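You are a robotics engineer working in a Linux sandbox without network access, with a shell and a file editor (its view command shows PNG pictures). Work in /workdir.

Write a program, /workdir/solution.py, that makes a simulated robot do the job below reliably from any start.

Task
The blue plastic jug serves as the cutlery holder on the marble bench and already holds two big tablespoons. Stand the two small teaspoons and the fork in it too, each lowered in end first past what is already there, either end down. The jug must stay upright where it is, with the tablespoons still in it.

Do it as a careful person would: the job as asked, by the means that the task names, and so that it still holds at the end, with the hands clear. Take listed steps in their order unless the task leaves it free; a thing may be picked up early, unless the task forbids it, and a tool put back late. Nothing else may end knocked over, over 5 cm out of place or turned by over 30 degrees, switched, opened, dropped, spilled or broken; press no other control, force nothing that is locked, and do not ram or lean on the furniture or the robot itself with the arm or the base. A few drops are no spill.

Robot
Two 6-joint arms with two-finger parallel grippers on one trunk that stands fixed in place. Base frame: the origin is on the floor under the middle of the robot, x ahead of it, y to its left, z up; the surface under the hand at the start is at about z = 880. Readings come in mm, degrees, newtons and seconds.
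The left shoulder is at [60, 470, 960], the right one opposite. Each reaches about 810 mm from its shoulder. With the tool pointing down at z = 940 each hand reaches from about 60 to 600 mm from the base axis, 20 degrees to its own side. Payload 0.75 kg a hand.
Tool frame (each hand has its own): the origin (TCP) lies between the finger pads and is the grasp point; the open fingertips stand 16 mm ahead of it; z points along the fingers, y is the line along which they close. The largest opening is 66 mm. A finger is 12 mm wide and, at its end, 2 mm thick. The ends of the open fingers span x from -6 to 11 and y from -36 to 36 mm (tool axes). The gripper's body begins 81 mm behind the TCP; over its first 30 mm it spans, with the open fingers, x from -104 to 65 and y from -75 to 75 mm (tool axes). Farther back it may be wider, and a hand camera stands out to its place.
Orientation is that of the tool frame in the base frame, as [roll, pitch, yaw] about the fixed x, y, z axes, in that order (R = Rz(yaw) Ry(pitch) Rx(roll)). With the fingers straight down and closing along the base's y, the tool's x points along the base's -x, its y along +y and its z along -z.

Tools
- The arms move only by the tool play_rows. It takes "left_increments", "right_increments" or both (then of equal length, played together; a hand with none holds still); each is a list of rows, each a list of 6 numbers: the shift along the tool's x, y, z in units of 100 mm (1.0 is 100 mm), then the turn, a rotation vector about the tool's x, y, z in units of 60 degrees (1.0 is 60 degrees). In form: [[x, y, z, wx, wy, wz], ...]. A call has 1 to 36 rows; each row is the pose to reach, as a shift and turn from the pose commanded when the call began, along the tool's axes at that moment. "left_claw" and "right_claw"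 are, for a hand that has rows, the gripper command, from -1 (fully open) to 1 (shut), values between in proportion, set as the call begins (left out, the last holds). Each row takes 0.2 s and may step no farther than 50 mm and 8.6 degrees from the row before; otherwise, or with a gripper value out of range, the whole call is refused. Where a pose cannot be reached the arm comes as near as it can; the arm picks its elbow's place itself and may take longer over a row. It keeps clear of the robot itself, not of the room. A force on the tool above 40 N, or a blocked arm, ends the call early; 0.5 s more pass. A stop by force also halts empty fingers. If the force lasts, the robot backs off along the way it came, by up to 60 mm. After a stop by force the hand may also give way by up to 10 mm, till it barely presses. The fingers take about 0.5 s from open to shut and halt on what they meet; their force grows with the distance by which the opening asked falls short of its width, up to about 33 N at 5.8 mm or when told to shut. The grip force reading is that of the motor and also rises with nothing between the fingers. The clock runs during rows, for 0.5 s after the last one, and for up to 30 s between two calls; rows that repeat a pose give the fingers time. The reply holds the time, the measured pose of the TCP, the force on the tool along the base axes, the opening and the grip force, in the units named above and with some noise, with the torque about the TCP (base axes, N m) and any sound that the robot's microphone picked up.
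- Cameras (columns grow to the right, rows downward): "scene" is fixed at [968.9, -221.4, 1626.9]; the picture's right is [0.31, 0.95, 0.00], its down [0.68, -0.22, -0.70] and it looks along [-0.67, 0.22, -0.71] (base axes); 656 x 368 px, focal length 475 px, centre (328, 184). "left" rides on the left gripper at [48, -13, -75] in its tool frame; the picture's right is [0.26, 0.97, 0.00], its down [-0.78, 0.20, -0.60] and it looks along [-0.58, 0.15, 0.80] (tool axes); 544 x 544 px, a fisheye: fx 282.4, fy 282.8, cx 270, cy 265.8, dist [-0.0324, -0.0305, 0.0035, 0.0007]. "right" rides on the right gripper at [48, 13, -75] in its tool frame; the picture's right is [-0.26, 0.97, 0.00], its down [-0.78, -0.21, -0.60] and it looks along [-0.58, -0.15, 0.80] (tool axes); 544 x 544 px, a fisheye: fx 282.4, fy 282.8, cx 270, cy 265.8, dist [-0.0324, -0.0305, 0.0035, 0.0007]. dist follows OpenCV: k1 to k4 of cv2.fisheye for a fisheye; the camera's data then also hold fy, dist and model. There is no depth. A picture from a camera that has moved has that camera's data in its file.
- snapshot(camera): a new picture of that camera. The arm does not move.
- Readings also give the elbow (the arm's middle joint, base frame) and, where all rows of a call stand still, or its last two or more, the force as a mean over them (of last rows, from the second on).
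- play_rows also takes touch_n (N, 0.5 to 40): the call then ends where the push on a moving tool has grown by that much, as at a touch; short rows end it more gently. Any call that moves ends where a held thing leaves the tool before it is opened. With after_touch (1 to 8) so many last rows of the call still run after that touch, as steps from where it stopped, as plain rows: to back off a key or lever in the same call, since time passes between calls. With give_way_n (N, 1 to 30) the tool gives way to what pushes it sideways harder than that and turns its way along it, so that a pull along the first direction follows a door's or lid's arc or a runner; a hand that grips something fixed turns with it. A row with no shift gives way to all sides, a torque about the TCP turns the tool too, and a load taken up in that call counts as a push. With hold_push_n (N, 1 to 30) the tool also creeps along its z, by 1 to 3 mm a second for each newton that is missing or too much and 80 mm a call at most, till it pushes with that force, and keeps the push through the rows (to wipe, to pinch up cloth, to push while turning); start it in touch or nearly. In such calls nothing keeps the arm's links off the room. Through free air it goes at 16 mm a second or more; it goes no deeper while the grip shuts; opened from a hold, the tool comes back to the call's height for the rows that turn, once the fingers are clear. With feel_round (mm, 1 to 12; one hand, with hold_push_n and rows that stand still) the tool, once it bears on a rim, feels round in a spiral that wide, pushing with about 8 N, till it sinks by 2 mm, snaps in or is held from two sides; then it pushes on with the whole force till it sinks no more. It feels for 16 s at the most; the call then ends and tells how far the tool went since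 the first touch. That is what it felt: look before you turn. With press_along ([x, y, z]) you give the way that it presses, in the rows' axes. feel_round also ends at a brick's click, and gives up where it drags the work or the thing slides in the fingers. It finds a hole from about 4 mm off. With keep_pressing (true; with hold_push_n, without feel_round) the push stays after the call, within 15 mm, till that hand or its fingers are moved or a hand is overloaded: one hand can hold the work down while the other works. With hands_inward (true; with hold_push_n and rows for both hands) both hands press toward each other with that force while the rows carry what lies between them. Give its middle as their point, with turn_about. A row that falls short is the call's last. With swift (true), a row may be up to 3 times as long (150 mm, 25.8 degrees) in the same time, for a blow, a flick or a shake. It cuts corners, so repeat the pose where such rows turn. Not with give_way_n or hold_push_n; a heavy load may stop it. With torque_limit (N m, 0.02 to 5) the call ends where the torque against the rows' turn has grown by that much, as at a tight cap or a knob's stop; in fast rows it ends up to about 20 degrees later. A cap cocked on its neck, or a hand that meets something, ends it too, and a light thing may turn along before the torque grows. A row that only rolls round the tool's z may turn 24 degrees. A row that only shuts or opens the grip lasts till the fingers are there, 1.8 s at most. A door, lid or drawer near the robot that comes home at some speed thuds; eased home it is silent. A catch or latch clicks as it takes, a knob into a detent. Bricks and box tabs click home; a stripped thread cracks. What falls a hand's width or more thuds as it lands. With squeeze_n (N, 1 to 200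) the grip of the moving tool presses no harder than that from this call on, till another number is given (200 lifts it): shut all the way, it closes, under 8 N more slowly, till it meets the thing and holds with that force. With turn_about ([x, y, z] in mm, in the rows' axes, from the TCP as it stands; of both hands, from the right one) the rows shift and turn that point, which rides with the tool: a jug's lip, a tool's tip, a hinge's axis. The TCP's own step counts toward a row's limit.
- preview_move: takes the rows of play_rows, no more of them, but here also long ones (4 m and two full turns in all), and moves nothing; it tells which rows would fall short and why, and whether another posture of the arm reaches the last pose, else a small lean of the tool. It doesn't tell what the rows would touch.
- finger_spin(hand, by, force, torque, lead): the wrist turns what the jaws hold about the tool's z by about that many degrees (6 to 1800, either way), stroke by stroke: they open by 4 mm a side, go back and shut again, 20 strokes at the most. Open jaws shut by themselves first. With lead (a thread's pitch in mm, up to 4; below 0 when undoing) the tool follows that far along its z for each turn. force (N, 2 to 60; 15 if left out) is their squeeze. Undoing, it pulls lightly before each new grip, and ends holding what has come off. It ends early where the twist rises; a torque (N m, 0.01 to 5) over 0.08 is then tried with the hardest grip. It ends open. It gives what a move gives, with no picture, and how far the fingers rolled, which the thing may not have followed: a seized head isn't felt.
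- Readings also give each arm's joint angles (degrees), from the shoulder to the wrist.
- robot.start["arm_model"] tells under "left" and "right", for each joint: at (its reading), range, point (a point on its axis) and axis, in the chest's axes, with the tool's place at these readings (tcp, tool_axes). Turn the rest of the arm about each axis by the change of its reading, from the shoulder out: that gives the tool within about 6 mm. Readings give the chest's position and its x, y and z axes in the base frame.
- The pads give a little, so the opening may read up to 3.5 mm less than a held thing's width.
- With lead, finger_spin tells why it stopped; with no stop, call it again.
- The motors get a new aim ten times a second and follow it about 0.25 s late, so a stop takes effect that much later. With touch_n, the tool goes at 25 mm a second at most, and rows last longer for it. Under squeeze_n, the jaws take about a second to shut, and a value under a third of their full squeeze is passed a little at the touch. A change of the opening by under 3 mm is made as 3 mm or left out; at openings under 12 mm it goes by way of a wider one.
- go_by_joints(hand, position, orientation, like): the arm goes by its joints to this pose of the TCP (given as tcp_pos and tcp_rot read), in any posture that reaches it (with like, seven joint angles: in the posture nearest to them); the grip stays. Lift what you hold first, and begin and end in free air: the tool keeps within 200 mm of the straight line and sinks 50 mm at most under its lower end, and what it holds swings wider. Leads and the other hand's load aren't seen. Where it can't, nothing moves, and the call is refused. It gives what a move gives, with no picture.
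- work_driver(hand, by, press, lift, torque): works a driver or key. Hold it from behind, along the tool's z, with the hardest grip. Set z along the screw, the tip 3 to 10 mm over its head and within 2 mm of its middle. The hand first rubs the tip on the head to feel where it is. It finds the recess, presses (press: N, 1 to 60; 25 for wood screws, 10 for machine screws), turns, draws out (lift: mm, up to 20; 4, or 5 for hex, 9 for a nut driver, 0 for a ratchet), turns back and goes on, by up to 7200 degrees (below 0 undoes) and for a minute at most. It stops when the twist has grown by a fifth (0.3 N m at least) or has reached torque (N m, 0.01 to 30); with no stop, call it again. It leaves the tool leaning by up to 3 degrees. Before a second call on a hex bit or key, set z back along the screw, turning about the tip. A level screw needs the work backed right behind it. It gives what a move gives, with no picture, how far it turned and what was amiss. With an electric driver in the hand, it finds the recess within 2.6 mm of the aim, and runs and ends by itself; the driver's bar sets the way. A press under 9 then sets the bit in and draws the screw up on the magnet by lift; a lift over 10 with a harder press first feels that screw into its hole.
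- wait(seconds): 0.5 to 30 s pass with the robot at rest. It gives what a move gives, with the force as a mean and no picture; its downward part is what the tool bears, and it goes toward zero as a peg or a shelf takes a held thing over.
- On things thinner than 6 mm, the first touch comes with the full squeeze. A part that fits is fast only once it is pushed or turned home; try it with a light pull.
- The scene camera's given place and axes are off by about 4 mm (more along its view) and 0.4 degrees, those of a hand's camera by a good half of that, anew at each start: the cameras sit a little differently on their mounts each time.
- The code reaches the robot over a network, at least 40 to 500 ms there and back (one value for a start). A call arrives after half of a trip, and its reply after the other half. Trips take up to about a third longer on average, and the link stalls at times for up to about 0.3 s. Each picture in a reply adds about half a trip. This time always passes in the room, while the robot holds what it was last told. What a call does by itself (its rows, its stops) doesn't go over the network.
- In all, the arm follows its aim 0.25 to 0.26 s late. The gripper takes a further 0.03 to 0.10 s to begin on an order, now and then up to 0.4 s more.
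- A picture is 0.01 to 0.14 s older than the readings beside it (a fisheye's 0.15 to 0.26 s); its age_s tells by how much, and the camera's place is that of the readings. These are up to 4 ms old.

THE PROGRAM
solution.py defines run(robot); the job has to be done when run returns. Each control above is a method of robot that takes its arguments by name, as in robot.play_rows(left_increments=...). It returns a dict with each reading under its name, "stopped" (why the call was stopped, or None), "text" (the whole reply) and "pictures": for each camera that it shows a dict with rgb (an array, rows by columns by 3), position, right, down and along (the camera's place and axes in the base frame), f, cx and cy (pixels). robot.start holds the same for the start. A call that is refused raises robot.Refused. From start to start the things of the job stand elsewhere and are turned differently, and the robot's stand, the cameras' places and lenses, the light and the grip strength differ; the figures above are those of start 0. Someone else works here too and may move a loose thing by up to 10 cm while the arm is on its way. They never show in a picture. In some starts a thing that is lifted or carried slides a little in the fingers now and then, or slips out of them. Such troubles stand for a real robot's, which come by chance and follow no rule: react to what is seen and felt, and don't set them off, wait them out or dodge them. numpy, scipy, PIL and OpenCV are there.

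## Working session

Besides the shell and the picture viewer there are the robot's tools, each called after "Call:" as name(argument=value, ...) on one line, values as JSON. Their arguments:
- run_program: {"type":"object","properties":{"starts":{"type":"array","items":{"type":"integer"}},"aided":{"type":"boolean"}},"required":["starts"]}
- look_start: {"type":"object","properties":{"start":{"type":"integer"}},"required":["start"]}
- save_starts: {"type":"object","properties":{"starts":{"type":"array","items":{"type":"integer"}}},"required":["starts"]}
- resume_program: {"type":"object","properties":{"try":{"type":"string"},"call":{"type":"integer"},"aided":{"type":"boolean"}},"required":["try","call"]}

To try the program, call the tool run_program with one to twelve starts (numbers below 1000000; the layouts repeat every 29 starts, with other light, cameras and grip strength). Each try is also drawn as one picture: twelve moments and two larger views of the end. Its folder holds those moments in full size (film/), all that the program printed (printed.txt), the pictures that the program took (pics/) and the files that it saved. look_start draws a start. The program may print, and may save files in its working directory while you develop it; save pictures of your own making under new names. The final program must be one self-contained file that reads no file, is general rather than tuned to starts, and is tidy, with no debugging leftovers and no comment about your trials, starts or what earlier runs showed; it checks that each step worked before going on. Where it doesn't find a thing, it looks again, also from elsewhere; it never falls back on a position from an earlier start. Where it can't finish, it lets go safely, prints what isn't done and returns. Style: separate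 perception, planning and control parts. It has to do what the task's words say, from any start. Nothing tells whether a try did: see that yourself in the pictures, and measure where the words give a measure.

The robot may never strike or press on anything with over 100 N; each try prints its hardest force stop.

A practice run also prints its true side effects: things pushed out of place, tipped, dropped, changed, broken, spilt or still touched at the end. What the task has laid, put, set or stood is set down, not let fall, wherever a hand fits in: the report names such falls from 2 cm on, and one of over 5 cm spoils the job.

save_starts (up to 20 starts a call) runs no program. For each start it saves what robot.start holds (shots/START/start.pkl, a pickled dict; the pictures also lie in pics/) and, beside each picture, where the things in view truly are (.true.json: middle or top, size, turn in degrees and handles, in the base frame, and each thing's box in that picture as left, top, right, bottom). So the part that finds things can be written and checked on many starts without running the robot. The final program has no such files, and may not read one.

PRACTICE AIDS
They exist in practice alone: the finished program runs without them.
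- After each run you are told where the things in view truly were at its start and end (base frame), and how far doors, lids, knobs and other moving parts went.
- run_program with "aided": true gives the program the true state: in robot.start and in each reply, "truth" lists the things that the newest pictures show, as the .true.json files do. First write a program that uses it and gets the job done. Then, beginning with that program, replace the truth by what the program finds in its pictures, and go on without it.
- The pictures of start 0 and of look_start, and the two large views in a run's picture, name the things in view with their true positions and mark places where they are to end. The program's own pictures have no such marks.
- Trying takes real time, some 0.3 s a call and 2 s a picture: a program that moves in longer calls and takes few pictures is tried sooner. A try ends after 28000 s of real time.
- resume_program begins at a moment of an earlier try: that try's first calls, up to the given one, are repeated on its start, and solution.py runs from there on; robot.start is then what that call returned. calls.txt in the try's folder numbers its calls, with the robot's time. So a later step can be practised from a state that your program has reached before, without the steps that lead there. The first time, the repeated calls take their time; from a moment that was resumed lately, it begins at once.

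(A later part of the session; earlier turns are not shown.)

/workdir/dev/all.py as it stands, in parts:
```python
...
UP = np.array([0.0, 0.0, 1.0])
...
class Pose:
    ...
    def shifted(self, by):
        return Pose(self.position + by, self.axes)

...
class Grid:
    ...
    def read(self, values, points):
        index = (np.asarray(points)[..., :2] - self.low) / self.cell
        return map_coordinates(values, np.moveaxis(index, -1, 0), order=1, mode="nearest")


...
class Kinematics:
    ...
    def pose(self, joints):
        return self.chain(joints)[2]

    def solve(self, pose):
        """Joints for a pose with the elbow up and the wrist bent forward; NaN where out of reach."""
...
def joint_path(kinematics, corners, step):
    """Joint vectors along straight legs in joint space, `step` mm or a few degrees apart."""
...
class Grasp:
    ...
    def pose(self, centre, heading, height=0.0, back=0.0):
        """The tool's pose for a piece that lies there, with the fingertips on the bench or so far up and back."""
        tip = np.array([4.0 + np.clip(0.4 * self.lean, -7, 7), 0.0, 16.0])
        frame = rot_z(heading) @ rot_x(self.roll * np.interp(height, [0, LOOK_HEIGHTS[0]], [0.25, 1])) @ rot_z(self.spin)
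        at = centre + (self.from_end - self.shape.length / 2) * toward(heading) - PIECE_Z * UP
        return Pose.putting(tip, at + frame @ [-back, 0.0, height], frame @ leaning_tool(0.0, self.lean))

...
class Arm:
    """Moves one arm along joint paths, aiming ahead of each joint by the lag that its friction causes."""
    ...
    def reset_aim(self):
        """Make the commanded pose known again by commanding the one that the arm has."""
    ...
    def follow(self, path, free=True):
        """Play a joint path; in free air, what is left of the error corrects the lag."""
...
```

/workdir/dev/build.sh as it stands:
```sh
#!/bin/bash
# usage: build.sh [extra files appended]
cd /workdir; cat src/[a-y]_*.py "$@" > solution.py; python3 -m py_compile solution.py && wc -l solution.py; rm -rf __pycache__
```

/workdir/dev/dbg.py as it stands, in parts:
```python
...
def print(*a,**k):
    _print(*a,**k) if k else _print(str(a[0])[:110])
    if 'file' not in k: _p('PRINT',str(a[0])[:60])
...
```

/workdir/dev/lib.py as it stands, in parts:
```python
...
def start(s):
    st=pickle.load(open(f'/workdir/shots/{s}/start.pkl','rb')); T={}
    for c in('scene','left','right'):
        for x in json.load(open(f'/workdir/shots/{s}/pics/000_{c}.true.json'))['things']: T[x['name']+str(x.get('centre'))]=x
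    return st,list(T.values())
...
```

```bash
cd /workdir; python3 - <<'E'
import pickle,numpy as np
np.set_printoptions(suppress=True,precision=2)
for r in ('022_start107','022_start101'):
    R=pickle.load(open(f'runs/{r}/steps.pkl','rb'))
    for x in R:
        if (r[-1]=='7' and 223<x['t']<242) or (r[-1]=='1' and 301<x['t']<320): print(r,x['t'],x['who'][-2:],x['aim'].tolist().__repr__()[:0],x['aim'],x['q'],x['p'])
E
cat > /tmp/t1.py <<'E'

def run(robot):
    arm=Arm(robot,'left'); arm.reset_aim()
    def show(tag):
        o=robot.snapshot(camera='left'); T=[t for t in o.get('truth') or [] if t['name']=='fork']
        P=arm.pose
        print(tag,arm.reading['time_s'],arm.width,P.position.round(),[((np.array(t['centre'])-P.position)@P.axes).round(1).tolist()+[t['tilt'],t['yaw']] for t in T])
    show('start')
    q0=arm.joints; up=arm.kinematics.solve(arm.pose.shifted(180*UP)); q1=np.array([32,-12,72,24,96,83.])
    path=joint_path(arm.kinematics,[q0,up,q1],24.0)
    try:
        for part in np.array_split(path,6):
            arm.follow(part); show('at')
        arm.follow(path[::-1]); show('back')
        arm.follow(path); show('again')
    except Setback as s:
        print(s); show('lost')
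E
dev/build.sh /tmp/t1.py
```

```text
022_start107 223.7 ['touch_down', 'aim_at']  [ 80.62  36.28  80.74 -59.99  54.06  97.93] [ 80.8  36.5  81.2 -60.1  53.9  98.2] [287.9 -58.9 900.5]
022_start107 227.8 ['slide', 'follow']  [ 80.63  29.71  76.45 -55.28  59.15  90.44] [ 80.7  32.1  78.2 -55.6  58.6  91.2] [288.2 -55.7 951.8]
022_start107 240.8 ['go', 'follow']  [ -0.2  -23.76  91.78  -0.44 110.29  -0.54] [ -0.3 -22.7  91.7  -0.2 110.1  -0.7] [ 282.5  471.5 1167.1]
022_start101 301.8 ['touch_down', 'aim_at']  [   7.65   14.65  118.22   67.53   49.04 -108.73] [   7.4   14.7  118.    67.1   49.4 -108.9] [ 448.6 -278.6  900.4]
022_start101 305.8 ['slide', 'follow']  [  7.68   7.98 115.19  61.63  52.81 -99.94] [   7.3   10.   116.1   61.7   52.7 -100.4] [ 445.7 -279.2  936.1]
1722 solution.py
```

Call:
resume_program(try="022_start107", call=156, aided=true)

```text
start 107: the program crashed; ended at 228 s after 0 calls; force stops 0; side effects: fork is still touched; picture: runs/024_start107/film.png
truly, at the start (base frame, mm): teaspoon middle [294.0, 424.0, 883.0], turned 153.0 degrees; jug top [391.0, 79.0, 884.0], turned 15.0 degrees; teaspoon middle [311.0, 231.0, 883.0], turned -118.0 degrees; fork middle [321.0, -65.0, 884.0], turned 77.0 degrees; pomegranate half middle [573.0, -465.0, 916.0], turned 90.0 degrees; lemon half middle [573.0, -370.0, 911.0], turned 90.0 degrees; fruit board middle [620.0, -370.0, 888.0], turned -90.0 degrees; orange half middle [573.0, -275.0, 915.0], turned 90.0 degrees; pomegranate half middle [667.0, -465.0, 916.0], turned 90.0 degrees; lemon half middle [667.0, -370.0, 911.0], turned 90.0 degrees; drinking glass middle [690.0, -584.0, 933.0], turned 90.0 degrees; orange half middle [667.0, -275.0, 915.0], turned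 90.0 degrees; top table linen drawer middle [583.0, -586.0, 754.0], slid to 0.0 (shut 0.0, open 580.0); soup bowl middle [620.0, -720.0, 911.0], turned 90.0 degrees; dough ball middle [620.0, 450.0, 909.0], turned 90.0 degrees; dough ball middle [620.0, 525.0, 909.0], turned 90.0 degrees
truly, at the end (base frame, mm): teaspoon middle [412.0, 48.0, 945.0], turned 33.0 degrees; jug top [391.0, 79.0, 884.0], turned 15.0 degrees; teaspoon middle [376.0, 46.0, 945.0], turned -40.0 degrees; fork middle [321.0, -62.0, 935.0], turned 78.0 degrees; measuring jug middle [415.0, 85.0, 945.0], turned 15.0 degrees; tablespoon middle [415.0, 97.0, 964.0], turned -63.0 degrees; tablespoon middle [430.0, 91.0, 971.0], turned 5.0 degrees; tea glass middle [564.0, 50.0, 924.0], turned 90.0 degrees; clay dish middle [584.0, -88.0, 899.0], turned 90.0 degrees; arak glass middle [564.0, 130.0, 921.0], turned 90.0 degrees; orange half middle [573.0, -275.0, 915.0], turned 90.0 degrees; pomegranate half middle [573.0, -465.0, 916.0], turned 90.0 degrees; lemon half middle [573.0, -370.0, 911.0], turned 90.0 degrees; coffee cup middle [564.0, 230.0, 906.0], turned 90.0 degrees; walnut middle [724.0, -70.0, 900.0], turned 110.0 degrees; walnut middle [724.0, -18.0, 900.0], turned 90.0 degrees
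truly, parts that move: top table linen drawer slides from 0 (shut) to 580 (open) mm: 0 at the start, 0 to 0 on the way, 0 at the end; right bowl cupboard door turns from 0 (shut) to 100 (open) degrees: 0 at the start, 0 to 0 on the way, 0 at the end
Traceback (most recent call last):
  File "solution.py", line 1708, in run
    arm=Arm(robot,'left'); arm.reset_aim()
  File "solution.py", line 1270, in __init__
    camera = (robot.start["pictures"][hand]["position"] - self.pose.position) @ self.pose.axes
              ~~~~~~~~~~~~~~~~~~~~~~~^^^^^^
KeyError: 'left'
```

```bash
cd /workdir; python3 - <<'E'
s=open('/tmp/t1.py').read()
s=s.replace("    arm=Arm(robot,'left'); arm.reset_aim()","""    print(list(robot.start))
    robot.start['pictures']=robot.snapshot(camera='left')['pictures']
    if 'arm_model' not in robot.start:
        import pickle; robot.start['arm_model']=pickle.load(open('/workdir/shots/20/start.pkl','rb'))['arm_model']
    arm=Arm(robot,'left'); arm.aim=np.array([80.63,29.71,76.45,-55.28,59.15,90.44])""")
open('/tmp/t1.py','w').write(s)
E
dev/build.sh /tmp/t1.py
```

```text
1726 solution.py
```

Call:
resume_program(try="022_start107", call=156, aided=true)

```text
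start 107: the program ran to its end; ended at 252 s after 18 calls; force stops 0; side effects: fork is still touched; picture: runs/025_start107/film.png
truly, at the start (base frame, mm): teaspoon middle [294.0, 424.0, 883.0], turned 153.0 degrees; jug top [391.0, 79.0, 884.0], turned 15.0 degrees; teaspoon middle [311.0, 231.0, 883.0], turned -118.0 degrees; fork middle [321.0, -65.0, 884.0], turned 77.0 degrees; pomegranate half middle [573.0, -465.0, 916.0], turned 90.0 degrees; lemon half middle [573.0, -370.0, 911.0], turned 90.0 degrees; fruit board middle [620.0, -370.0, 888.0], turned -90.0 degrees; orange half middle [573.0, -275.0, 915.0], turned 90.0 degrees; pomegranate half middle [667.0, -465.0, 916.0], turned 90.0 degrees; lemon half middle [667.0, -370.0, 911.0], turned 90.0 degrees; drinking glass middle [690.0, -584.0, 933.0], turned 90.0 degrees; orange half middle [667.0, -275.0, 915.0], turned 90.0 degrees; top table linen drawer middle [583.0, -586.0, 754.0], slid to 0.0 (shut 0.0, open 580.0); soup bowl middle [620.0, -720.0, 911.0], turned 90.0 degrees; dough ball middle [620.0, 450.0, 909.0], turned 90.0 degrees; dough ball middle [620.0, 525.0, 909.0], turned 90.0 degrees
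truly, at the end (base frame, mm): teaspoon middle [412.0, 48.0, 945.0], turned 33.0 degrees; jug top [391.0, 79.0, 884.0], turned 15.0 degrees; teaspoon middle [376.0, 46.0, 945.0], turned -40.0 degrees; fork middle [307.0, 214.0, 1214.0], turned 141.0 degrees; tablespoon middle [415.0, 97.0, 964.0], turned -63.0 degrees; measuring jug middle [415.0, 85.0, 945.0], turned 15.0 degrees; tablespoon middle [430.0, 91.0, 971.0], turned 5.0 degrees; pomegranate half middle [573.0, -465.0, 916.0], turned 90.0 degrees; lemon half middle [573.0, -370.0, 911.0], turned 90.0 degrees; orange half middle [573.0, -275.0, 915.0], turned 90.0 degrees; coffee cup middle [564.0, 230.0, 906.0], turned 90.0 degrees; arak glass middle [564.0, 130.0, 921.0], turned 90.0 degrees; fruit board middle [620.0, -370.0, 888.0], turned -90.0 degrees
truly, parts that move: top table linen drawer slides from 0 (shut) to 580 (open) mm: 0 at the start, 0 to 0 on the way, 0 at the end
['stopped', 'text', 'time_s', 'left_tcp_pos', 'left_tcp_rot', 'left_ft_force', 'left_wrist_torque', 'left_gripper_width', 'left_gripper_force', 'left_joint angles', 'left_elbow', 'right_tcp_pos', 'right_tcp_rot', 'right_ft_force', 'right_wrist_torque', 'right_gripper_width', 'right_gripper_force', 'right_joint angles', 'right_elbow', "left joints allow a turn about the tool's z of", 'chest position', 'chest axes', 'truth', 'pictures', 'arm_model']
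start 227.8 5.0 [288. -56. 952.] [[-8.2, 1.7, 36.7, 1, 78.0]]
at 229.8 5.0 [ 293.  -64. 1033.] [[-8.5, 1.2, 36.9, 2, 79.0]]
at 231.6 5.0 [ 301.  -38. 1124.] [[-8.4, 0.3, 36.6, 5, 81.0]]
at 233.4 5.0 [ 338.   48. 1151.] [[-9.2, 0.9, 36.4, 23, 96.0]]
at 235.3 5.0 [ 346.  121. 1186.] [[-9.5, 0.9, 35.8, 42, 112.0]]
at 237.1 5.0 [ 325.  189. 1220.] [[-9.5, 1.1, 35.2, 60, 128.0]]
at 238.8 5.0 [ 295.  228. 1250.] [[-8.6, 0.3, 34.9, 73, 140.0]]
back 245.4 5.0 [287. -62. 962.] [[-9.6, 1.7, 39.6, 2, 77.0]]
again 252.0 5.0 [ 296.  228. 1250.] [[-10.7, 0.7, 38.3, 74, 141.0]]
```

Call:
resume_program(try="022_start107", call=156)

```text
start 107: the program ran to its end; ended at 252 s after 18 calls; force stops 0; side effects: fork is still touched; picture: runs/026_start107/film.png
truly, at the start (base frame, mm): teaspoon middle [294.0, 424.0, 883.0], turned 153.0 degrees; jug top [391.0, 79.0, 884.0], turned 15.0 degrees; teaspoon middle [311.0, 231.0, 883.0], turned -118.0 degrees; fork middle [321.0, -65.0, 884.0], turned 77.0 degrees; pomegranate half middle [573.0, -465.0, 916.0], turned 90.0 degrees; lemon half middle [573.0, -370.0, 911.0], turned 90.0 degrees; fruit board middle [620.0, -370.0, 888.0], turned -90.0 degrees; orange half middle [573.0, -275.0, 915.0], turned 90.0 degrees; pomegranate half middle [667.0, -465.0, 916.0], turned 90.0 degrees; lemon half middle [667.0, -370.0, 911.0], turned 90.0 degrees; drinking glass middle [690.0, -584.0, 933.0], turned 90.0 degrees; orange half middle [667.0, -275.0, 915.0], turned 90.0 degrees; top table linen drawer middle [583.0, -586.0, 754.0], slid to 0.0 (shut 0.0, open 580.0); soup bowl middle [620.0, -720.0, 911.0], turned 90.0 degrees; dough ball middle [620.0, 450.0, 909.0], turned 90.0 degrees; dough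 ball middle [620.0, 525.0, 909.0], turned 90.0 degrees
truly, at the end (base frame, mm): teaspoon middle [412.0, 48.0, 945.0], turned 33.0 degrees; jug top [391.0, 79.0, 884.0], turned 15.0 degrees; teaspoon middle [376.0, 46.0, 945.0], turned -40.0 degrees; fork middle [308.0, 213.0, 1211.0], turned 141.0 degrees; tablespoon middle [415.0, 97.0, 964.0], turned -63.0 degrees; measuring jug middle [415.0, 85.0, 945.0], turned 15.0 degrees; tablespoon middle [430.0, 91.0, 971.0], turned 5.0 degrees; pomegranate half middle [573.0, -465.0, 916.0], turned 90.0 degrees; lemon half middle [573.0, -370.0, 911.0], turned 90.0 degrees; orange half middle [573.0, -275.0, 915.0], turned 90.0 degrees; coffee cup middle [564.0, 230.0, 906.0], turned 90.0 degrees; arak glass middle [564.0, 130.0, 921.0], turned 90.0 degrees; fruit board middle [620.0, -370.0, 888.0], turned -90.0 degrees
truly, parts that move: top table linen drawer slides from 0 (shut) to 580 (open) mm: 0 at the start, 0 to 0 on the way, 0 at the end
['stopped', 'text', 'time_s', 'left_tcp_pos', 'left_tcp_rot', 'left_ft_force', 'left_wrist_torque', 'left_gripper_width', 'left_gripper_force', 'left_joint angles', 'left_elbow', 'right_tcp_pos', 'right_tcp_rot', 'right_ft_force', 'right_wrist_torque', 'right_gripper_width', 'right_gripper_force', 'right_joint angles', 'right_elbow', "left joints allow a turn about the tool's z of", 'chest position', 'chest axes', 'pictures', 'arm_model']
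start 227.8 5.0 [288. -56. 952.] []
at 229.8 5.0 [ 293.  -64. 1033.] []
at 231.6 5.0 [ 301.  -38. 1124.] []
at 233.4 5.0 [ 338.   48. 1151.] []
at 235.3 5.0 [ 346.  122. 1185.] []
at 237.1 5.0 [ 325.  188. 1220.] []
at 238.8 5.0 [ 295.  228. 1249.] []
back 245.4 5.0 [287. -64. 964.] []
again 252.0 5.0 [ 296.  228. 1248.] []
```

```bash
cd /workdir; python3 - <<'E'
s=open('/tmp/t1.py').read()
i=s.index("    try:\n"); 
s=s[:i]+'''    try:
        arm.follow(path); show('there')
        half=path[len(path)//3:]
        for k in range(10):
            arm.follow(half[::-1]); arm.follow(half); show(f'again{k}')
    except Setback as s:
        print(s); show('lost')
'''
s=s.replace("    print(list(robot.start))\n","")
open('/tmp/t1.py','w').write(s)
E
dev/build.sh /tmp/t1.py
```

```text
1725 solution.py
```

Call:
resume_program(try="022_start107", call=156, aided=true)

```text
start 107: the program ran to its end; ended at 263 s after 14 calls; force stops 0; side effects: none; picture: runs/027_start107/film.png
truly, at the start (base frame, mm): teaspoon middle [294.0, 424.0, 883.0], turned 153.0 degrees; jug top [391.0, 79.0, 884.0], turned 15.0 degrees; teaspoon middle [311.0, 231.0, 883.0], turned -118.0 degrees; fork middle [321.0, -65.0, 884.0], turned 77.0 degrees; pomegranate half middle [573.0, -465.0, 916.0], turned 90.0 degrees; lemon half middle [573.0, -370.0, 911.0], turned 90.0 degrees; fruit board middle [620.0, -370.0, 888.0], turned -90.0 degrees; orange half middle [573.0, -275.0, 915.0], turned 90.0 degrees; pomegranate half middle [667.0, -465.0, 916.0], turned 90.0 degrees; lemon half middle [667.0, -370.0, 911.0], turned 90.0 degrees; drinking glass middle [690.0, -584.0, 933.0], turned 90.0 degrees; orange half middle [667.0, -275.0, 915.0],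 turned 90.0 degrees; top table linen drawer middle [583.0, -586.0, 754.0], slid to 0.0 (shut 0.0, open 580.0); soup bowl middle [620.0, -720.0, 911.0], turned 90.0 degrees; dough ball middle [620.0, 450.0, 909.0], turned 90.0 degrees; dough ball middle [620.0, 525.0, 909.0], turned 90.0 degrees
truly, at the end (base frame, mm): teaspoon middle [412.0, 48.0, 945.0], turned 33.0 degrees; jug top [391.0, 79.0, 884.0], turned 15.0 degrees; teaspoon middle [376.0, 46.0, 945.0], turned -40.0 degrees; fork middle [376.0, 58.0, 1014.0], turned 89.0 degrees; measuring jug middle [415.0, 85.0, 945.0], turned 15.0 degrees; tablespoon middle [415.0, 97.0, 964.0], turned -63.0 degrees; tablespoon middle [430.0, 91.0, 971.0], turned 5.0 degrees; tea glass middle [564.0, 50.0, 924.0], turned 90.0 degrees; arak glass middle [564.0, 130.0, 921.0], turned 90.0 degrees; coffee cup middle [564.0, 230.0, 906.0], turned 90.0 degrees; pomegranate half middle [573.0, -465.0, 916.0], turned 90.0 degrees; lemon half middle [573.0, -370.0, 911.0], turned 90.0 degrees; clay dish middle [584.0, -88.0, 899.0], turned 90.0 degrees; orange half middle [573.0, -275.0, 915.0], turned 90.0 degrees; fruit board middle [620.0, -370.0, 888.0], turned -90.0 degrees
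truly, parts that move: top table linen drawer slides from 0 (shut) to 580 (open) mm: 0 at the start, 0 to 0 on the way, 0 at the end
start 227.8 5.0 [288. -56. 952.] [[-8.2, 1.7, 36.7, 1, 78.0]]
there 234.6 5.0 [ 297.  228. 1239.] [[-8.6, -0.0, 34.7, 73, 140.0]]
again0 244.3 5.0 [ 296.  228. 1248.] [[-8.5, 0.6, 34.9, 73, 141.0]]
again1 253.8 4.8 [ 295.  228. 1249.] [[-10.3, 0.1, 37.7, 74, 141.0]]
the left arm stopped: stopped in row 10 (left hand): the held thing left the tool; the commanded pose is now the measured one
lost 262.7 0.0 [ 346.   96. 1166.] [[31.6, 5.2, 156.4, 0, 89.0]]
```

```bash
cd /workdir; grep "grip left 0.0\|plan_move" runs/022_start107/trace.txt | cut -c1-150;  python3 - <<'E'
import pickle,numpy as np
np.set_printoptions(suppress=True,precision=2)
R=pickle.load(open(f'runs/022_start107/steps.pkl','rb'))
for x in R:
    if x['who'][-3:]==['take','slide','follow'] or 'carry_to_jug' in x['who']: print(x['t'],x['who'][-3:],x['aim'].round(2).tolist(),x['p'])
E
grep -n " s " runs/022_start107/calls.txt | awk '$2>50 && $2<70' | head -30 | tr '\n' ';'
```

```text
[   19] plan_move left c5.8 from19 lean43.0 spin0.0 roll0.0  
[   48] grip left 0.0 -> 9.5 F33.3 at [274.3 252.6 899. ] [4.0, -0.3, 8.2] q[ 59. -16. 154. -86.  22. 105.] 
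[  105] plan_move left c8.6 from19 lean48.0 spin0.0 roll0.0  
[  139] grip left 0.0 -> 9.6 F32.9 at [318.3 464.5 897.5] [-1.4, -0.7, 7.2] q[ -20.   16.  117.   28.   89. -152.] 
[  194] plan_move left c5.5 from118 lean48.0 spin180.0 roll0.0  
[  226] grip left 0.0 -> 5.0 F32.7 at [287.9 -59.  900.1] [-0.6, 3.6, 4.2] q[ 81.  36.  81. -60.  54.  98.] 
29.6 ['take', 'slide', 'follow'] [57.89, -25.33, 150.85, -58.5, 23.01, 75.41] [273.9 254.9 942.7]
49.8 ['take', 'slide', 'follow'] [59.65, -25.98, 147.73, -52.99, 27.42, 70.0] [270.5 253.  945.5]
58.6 ['carry_to_jug', 'go', 'follow'] [47.77, 0.67, 81.09, 7.95, 82.15, 135.87] [ 321.4  141.1 1098.7]
62.2 ['carry_to_jug', 'go', 'follow'] [45.35, 11.36, 65.58, 16.19, 66.12, 153.58] [ 398.9   54.  1136.1]
66.1 ['carry_to_jug', 'go', 'follow'] [39.78, 9.58, 68.77, 34.48, 79.58, 95.23] [ 355.3   79.1 1137. ]
122.5 ['take', 'slide', 'follow'] [-20.71, 11.35, 115.04, 29.6, 96.2, -149.05] [318.3 464.8 937.3]
140.9 ['take', 'slide', 'follow'] [-20.0, 8.72, 113.54, 28.91, 97.18, -147.26] [318.7 464.7 943.3]
154.1 ['carry_to_jug', 'go', 'follow'] [56.75, -20.02, 108.79, -0.93, 54.99, 157.8] [ 268.   160.1 1094.5]
157.7 ['carry_to_jug', 'go', 'follow'] [47.8, -2.1, 89.7, 11.61, 40.38, 161.94] [ 383.6   75.2 1138.1]
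159.2 ['carry_to_jug', 'go', 'follow'] [48.78, 2.75, 81.29, 7.09, 52.26, 165.88] [ 381.2   76.4 1137. ]
206.2 ['take', 'slide', 'follow'] [84.88, 30.83, 84.4, -61.33, 58.95, 99.73] [254.8 -47.7 937. ]
227.8 ['take', 'slide', 'follow'] [80.63, 29.71, 76.45, -55.28, 59.15, 90.44] [288.2 -55.7 951.8]
34:34 56.7 s play_rows;35:35 58.6 s play_rows;36:36 58.7 s snapshot;37:37 62.2 s play_rows;38:38 62.2 s snapshot;39:39 66.1 s play_rows;40:40 66.2 s snapshot;41:41 68.2 s play_rows;42:42 68.2 s snapshot;
```

```bash
cd /workdir; wc -l src/*.py; cat dev/build.sh; cat src/a_head.py src/d_room.py
```

```text
  169 src/a_head.py
  260 src/b_see.py
  129 src/c_see2.py
  153 src/d_room.py
  169 src/f_arm.py
  110 src/g_route.py
  253 src/h_grasp.py
  192 src/m_control.py
  270 src/p_job.py
 1705 total
#!/bin/bash
# usage: build.sh [extra files appended]
cd /workdir; cat src/[a-y]_*.py "$@" > solution.py; python3 -m py_compile solution.py && wc -l solution.py; rm -rf __pycache__
"""Stand two teaspoons and a fork in the blue jug that holds the tablespoons.

A piece is pinched by the edges of its handle with the tool leaning along it, so that it sticks out
ahead of the fingers.  It can then be hung end first and lowered to the jug's floor on the side
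that is free.  A piece that cannot be taken that way where it lies is first laid down afresh.

Units are mm and degrees, in the base frame unless said otherwise.
"""
from collections import Counter
from dataclasses import dataclass, replace
from functools import lru_cache, partial
from itertools import product

import cv2
import numpy as np
from scipy.ndimage import distance_transform_edt, map_coordinates, maximum_filter1d, white_tophat
from scipy.optimize import least_squares
from scipy.spatial.transform import Rotation

UP = np.array([0.0, 0.0, 1.0])
BENCH_Z = 880.0
WORK_AREA = ((170.0, -620.0), (760.0, 640.0))
REACHED_AREA = ((190.0, -520.0), (700.0, 600.0))

JUG_HEIGHT = 130.0
JUG_RIM_RADIUS = 58.0
JUG_BASE_RADIUS = 47.0
JUG_WALL = 3.0
JUG_FLOOR = 4.0
JUG_HANDLE_REACH = 107.0
JUG_HANDLE = np.array([(64, 116), (73, 116), (82, 115), (91, 113), (99, 108), (100, 95), (100, 82), (100, 69),
                       (100, 56), (98, 43), (88, 38), (77, 36), (66, 34)], float)
TABLESPOON_LENGTH = 178.0
CLUTTER_HEIGHT = 90.0

# A finger's cross sections: z, its two ends along x, and its two faces, counted outward from the pad.
FINGER = np.array([(16, -3, 11, 0, 2.5), (-38, -24, 22, 7, 24), (-45, -27, 28, 9, 30), (-55, -31, 30, 9, 33),
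                   (-81, -24, 24, 9, 33)], float)


# ----------------------------------------------------------------------------------------------
# Geometry
# ----------------------------------------------------------------------------------------------

def rotation(axis, angle):
    """Rotation matrices about one coordinate axis, for an angle or an array of them."""
    angle = np.radians(angle)
    a, b = (axis + 1) % 3, (axis + 2) % 3
    matrix = np.zeros(np.shape(angle) + (3, 3))
    matrix[..., axis, axis] = 1.0
    matrix[..., a, a] = matrix[..., b, b] = np.cos(angle)
    matrix[..., b, a], matrix[..., a, b] = np.sin(angle), -np.sin(angle)
    return matrix


rot_x, rot_y, rot_z = (partial(rotation, axis) for axis in range(3))


def transposed(matrix):
    return np.swapaxes(matrix, -1, -2)


def combinations(*values):
    """Every combination of the given values, as one flat array for each."""
    return [part.ravel().astype(float) for part in np.meshgrid(*values, indexing="ij")]


def turn(vector):
    """Rotation matrix of a rotation vector."""
    return Rotation.from_rotvec(vector, degrees=True).as_matrix()


def turn_vector(matrix):
    return Rotation.from_matrix(matrix).as_rotvec(degrees=True)


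def toward(heading):
    """Level unit vectors along the given headings."""
    angle = np.radians(heading)
    return np.stack([np.cos(angle), np.sin(angle), np.zeros_like(angle)], -1)


def heading_of(vector):
    return np.degrees(np.arctan2(vector[..., 1], vector[..., 0]))


def wrap(angle):
    return (angle + 180.0) % 360.0 - 180.0


def level_distance(a, b):
    return np.linalg.norm(np.asarray(a)[..., :2] - np.asarray(b)[..., :2], axis=-1)


@dataclass(frozen=True)
class Pose:
    """Position and axes of the tool; both may be stacks of many."""
    position: np.ndarray
    axes: np.ndarray

    def __getitem__(self, index):
        return Pose(self.position[index], self.axes[index])

    @staticmethod
    def putting(tool_point, at, axes):
        """The pose with these axes that has a point of the tool at a given place."""
        return Pose(at - axes @ np.asarray(tool_point, float), axes)

    def place(self, tool_points):
        return self.position[..., None, :] + tool_points @ transposed(self.axes)

    def shifted(self, by):
        return Pose(self.position + by, self.axes)

    def untwisted(self, twist):
        """The pose to command so that a tool with this twist truly has this one."""
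        return Pose(self.position, turn(twist).T @ self.axes)


def leaning_tool(heading, lean):
    """Tool axes with the fingers leaning from straight down toward a heading, camera behind them."""
    return rot_z(heading) @ rot_y(180.0 - np.asarray(lean))


def finger_corners(z, opening, side, pad=0.0):
    """The four corners of one finger's cross section, grown by pad, at places along the tool's z."""
    low, high, inner, outer = (np.interp(-z, -FINGER[:, 0], bound) for bound in FINGER[:, 1:].T)
    return np.stack([np.c_[x, side * (opening / 2 + out), z]
                     for x in (low - pad, high + pad) for out in (inner - pad, outer + pad)], 1)


@dataclass(frozen=True, eq=False)
class Shape:
    """Outline of a thing: points, their outward normals and the part that each belongs to."""
    name: str
    length: float
    solid_length: float
    points: np.ndarray
    normals: np.ndarray
    parts: np.ndarray


def cutlery_shape(name, solid_length, handle, head, notches=()):
    """Outline of a flat piece from its half width along its length, handle end first.

    Its parts are the two sides of the handle, those of the head, and the handle's end.  That end and
    the notches between tines get more points than their share: they tell how far along a place is.
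    """
    x, half = np.array(handle + head, float).T
    arc = np.r_[0, np.cumsum(np.hypot(np.diff(x), np.diff(half)))]
    at = np.r_[np.arange(0.25, arc[1] - 1.0, 0.5), np.arange(arc[1] + 1.5, arc[-1], 2.5)]
    side, ahead = (np.c_[np.interp(s, arc, x), np.interp(s, arc, half)] for s in (at, at + 0.1))
    normal = np.r_[(ahead - side)[:, ::-1] * [-1, 1], np.tile([1.0, 0.0], (len(notches), 1))]
    normal /= np.linalg.norm(normal, axis=1, keepdims=True)
    part = np.r_[np.select([at < arc[1], side[:, 0] > handle[-1][0]], [4, 2], 0), np.full(len(notches), 2)]
    points, normals = (np.c_[np.r_[values, values * [1, -1]], np.zeros(2 * len(values))]
                       for values in (np.vstack([side, *notches]), normal))
    return Shape(name, x[-1] - x[0], solid_length, points, normals, np.r_[part, np.minimum(part + 1, 4)])


TEASPOON = cutlery_shape("teaspoon", 124.0, [(-65, 0), (-65, 5.5), (26, 2.7)],
                         [(45.2 - 19.8 * np.cos(a), 14 * np.sin(a)) for a in np.linspace(0.4, np.pi, 14)])
FORK = cutlery_shape("fork", 192.0, [(-96, 0), (-96, 5.7), (30, 3)], [(45, 11), (75, 11), (96, 9.3)],
                     [(58.3, y) for y in (0.1, 0.4, 0.7, 5.6, 5.9, 6.2, 6.4, 6.7, 7.0)])
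TEASPOON_BOWL = np.concatenate([toward(np.arange(0, 360, 18)) * [19.5 * size, 14 * size, 0] + [105, 0, 6 * size ** 2 - 3.5]
                                for size in (1.0, 0.75, 0.4)])
PIECE_Z = 4.0
RIM_NORMALS = toward(np.arange(0.0, 360.0, 3.0))
JUG_RIM = Shape("rim", 2 * JUG_RIM_RADIUS, 0.0, JUG_RIM_RADIUS * RIM_NORMALS, RIM_NORMALS, np.zeros(120, int))


def crowding(apart):
    """What it costs to lean two pieces toward sides that are this far apart."""
    return 8 * shortfall(np.abs(wrap(apart)), 75, 0)


class Jug:
    """The jug as an obstacle.  Until it has been looked into, every sector counts as taken."""

    FIELD_LOW, FIELD_SHAPE, FIELD_CELL = np.array([-171.0, -171.0, 0.0]), (115, 115, 92), 3.0

    def __init__(self, foot):
        self.foot, self.added, self.taken_sides = foot, [], []
        self.occupied = np.ones(len(SECTORS), bool)
        self.set_sectors(self.occupied, self.occupied)

    @property
    def rim(self):
        return self.foot + JUG_HEIGHT * UP

    def set_sectors(self, stems, handle):
        """A stem stands for a tablespoon, steep or slanting; where no handle showed, the stems hide it."""
        self.stems, self.handle = stems, handle
        outline = np.concatenate([np.linspace(a, b, 5) for a, b in zip(JUG_HANDLE, JUG_HANDLE[1:])])
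        points = [sector_points(*(outline + [out, 0]).T)[handle if handle.any() else stems] + UP * up
                  for out in (-3, 4) for up in (-3, 4)]
        for foot_radius, across in product(np.arange(-12.0, 30.0, 6.0), np.arange(-18.0, 19.0, 3.0)):
            run = np.array([JUG_RIM_RADIUS - 5 - foot_radius, JUG_HEIGHT])
            along = np.arange(0, TABLESPOON_LENGTH, 3.0)
            along = along[(across == 0) | (np.hypot((along - 30) / 30, across / 19) < 1)]
            line = [foot_radius, JUG_FLOOR] + np.outer(along, run / np.linalg.norm(run))
            points.append((sector_points(*line.T) + across * toward(SECTORS + 90)[:, None])[stems])
        points = np.concatenate([part.reshape(-1, 3) for part in points + self.added])
        free = np.ones(self.FIELD_SHAPE, bool)
        free[tuple(np.round((points - self.FIELD_LOW) / self.FIELD_CELL).astype(int).T)] = False
        self.field = (distance_transform_edt(free) * self.FIELD_CELL - 2.0).astype(np.float32)

    def add(self, points):
        """Count in a piece that now stands in the jug, given by points over its foot."""
        self.added.append(points)
        self.taken_sides.append(heading_of(points[points[:, 2].argmax()]))
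        self.set_sectors(self.stems, self.handle)

    def replace_last(self, points):
        del self.added[-1], self.taken_sides[-1]
        self.add(points)

    def side_costs(self, sides):
        """What it costs to lean a piece toward these sides, for the nearness of those that are taken."""
        to_stems = np.abs(wrap(sides[:, None] - SECTORS[self.stems])).min(axis=1, initial=180.0)
        return 4 * shortfall(to_stems, 85, 30) + sum(crowding(sides - taken) for taken in self.taken_sides)

    def wall_distance(self, points):
        radius, height = level_distance(points, self.foot), points[..., 2] - self.foot[2]
        wall_height = np.clip(height, 0, JUG_HEIGHT)
        wall_radius = np.interp(wall_height, [0, JUG_HEIGHT], [JUG_BASE_RADIUS, JUG_RIM_RADIUS]) - JUG_WALL / 2
        return np.hypot(radius - wall_radius, height - wall_height) - JUG_WALL / 2

    def cutlery_distance(self, points):
        """Distance to what stands in the jug, and to its handle."""
        index = np.moveaxis((points - self.foot - self.FIELD_LOW) / self.FIELD_CELL, -1, 0)
        return map_coordinates(self.field, index, order=1, cval=1000.0)

    def distance(self, points):
        return np.minimum(self.wall_distance(points), self.cutlery_distance(points))


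class Room:
    """What is known of the bench: where it is bare, the jug, and the pieces that lie about."""

    def __init__(self):
        self.grid = Grid(*WORK_AREA, 3.0, BENCH_Z)
        self.votes = np.zeros(self.grid.points.shape[:2])
        self.jug, self.pieces = None, []
        self.front_edge = WORK_AREA[0][0]
        self.to_clutter = np.full(self.votes.shape, 1000.0)

    def take_in(self, view):
        """Let one more view vote on where the bench is bare; where the jug's blue hides it, it has no say."""
        pixels = view.project(self.grid.points)
        hidden = view.sample(cv2.dilate((blueness(view) > 0.6).astype(np.uint8), disc(4)), pixels) > 0
        seen, bare = view.shows(pixels) & ~hidden, bare_bench(view, self.grid)
        first_view = not self.votes.any()
        self.votes += np.where(bare, 1.0, -1.0) * seen * (1.0 if view.on_hand else 0.6)
        if view.on_hand or first_view:
            self._find_front_edge(view, seen, bare)
        self.update_clutter()

    def _find_front_edge(self, view, seen, bare):
        first, columns = bare.argmax(axis=0), np.arange(bare.shape[1])
        edge = self.grid.points[first, columns]
        valid = (first > 5) & seen[first - 5, columns] & ((self.votes > 0).argmax(axis=0) > first - 25)
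        if view.on_hand:
            valid &= np.abs(edge[:, 1] - view.position[1]) < 200
        if valid.sum() > 30:
            self.front_edge = np.median(edge[valid, 0])

    def note_jug(self, foot):
        if foot is not None and self.jug is None:
            self.jug = Jug(foot)
        elif foot is not None:
            self.jug.foot = foot

    def note_pieces(self, seen, around, within=100.0):
        """Replace the pieces known near a place, and earlier sightings of the same ones, by those seen now."""
        self.pieces = seen + [old for old in self.pieces if level_distance(old.centre, around) > within
                              and all(np.median(new.distance(old.spine())) > 30 for new in seen)]
        self.update_clutter()

    def may_hold(self, piece):
        """Whether a piece could lie there: on the bench, mostly on bare marble, and not under the jug."""
        spine = piece.spine()
        return (self.to_front_edge(piece.centre) > -20 and np.median(self.grid.read(self.to_clutter, spine)) > -25
                and (self.jug is None or piece.distance(self.jug.foot) > JUG_BASE_RADIUS - 10))

    def sweep(self):
        """Places from which the whole bench within reach is seen, row by row."""
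        (_, right), (far, left) = REACHED_AREA
        rows = np.arange(self.front_edge + 90, far - 40, 160)
        sides = np.linspace(left - 80, right + 80, 7)
        return [np.array([x, y, BENCH_Z]) for row, x in enumerate(rows) for y in sides[::(-1) ** row]]

    def update_clutter(self):
        points = self.grid.points
        known = (self.votes > 0) | (self.to_front_edge(points) < 30)
        for piece in self.pieces:
            known |= piece.distance(points) < 35
        if self.jug is not None:
            known |= level_distance(points, self.jug.foot) < JUG_HANDLE_REACH
        self.to_clutter = (distance_transform_edt(known) - distance_transform_edt(~known)) * self.grid.cell

    def to_front_edge(self, points):
        return points[..., 0] - self.front_edge

    def clutter_distance(self, points):
        out, over = self.grid.read(self.to_clutter, points), points[..., 2] - BENCH_Z - CLUTTER_HEIGHT
        return np.hypot(np.maximum(out, 0), np.maximum(over, 0)) + np.minimum(np.maximum(out, over), 0)

    def things_distance(self, points):
        distance = self.clutter_distance(points)
        return distance if self.jug is None else np.minimum(distance, self.jug.distance(points))

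    def distance(self, points):
        return np.minimum(self.things_distance(points), points[..., 2] - BENCH_Z)

    def pieces_distance(self, points, besides):
        over = np.maximum(points[..., 2] - BENCH_Z - 2 * PIECE_Z, 0)
        distance = np.full(over.shape, 1000.0)
        for piece in self.pieces:
            if piece is not besides:
                distance = np.minimum(distance, np.hypot(np.maximum(piece.distance(points) - 12, 0), over))
        return distance
```

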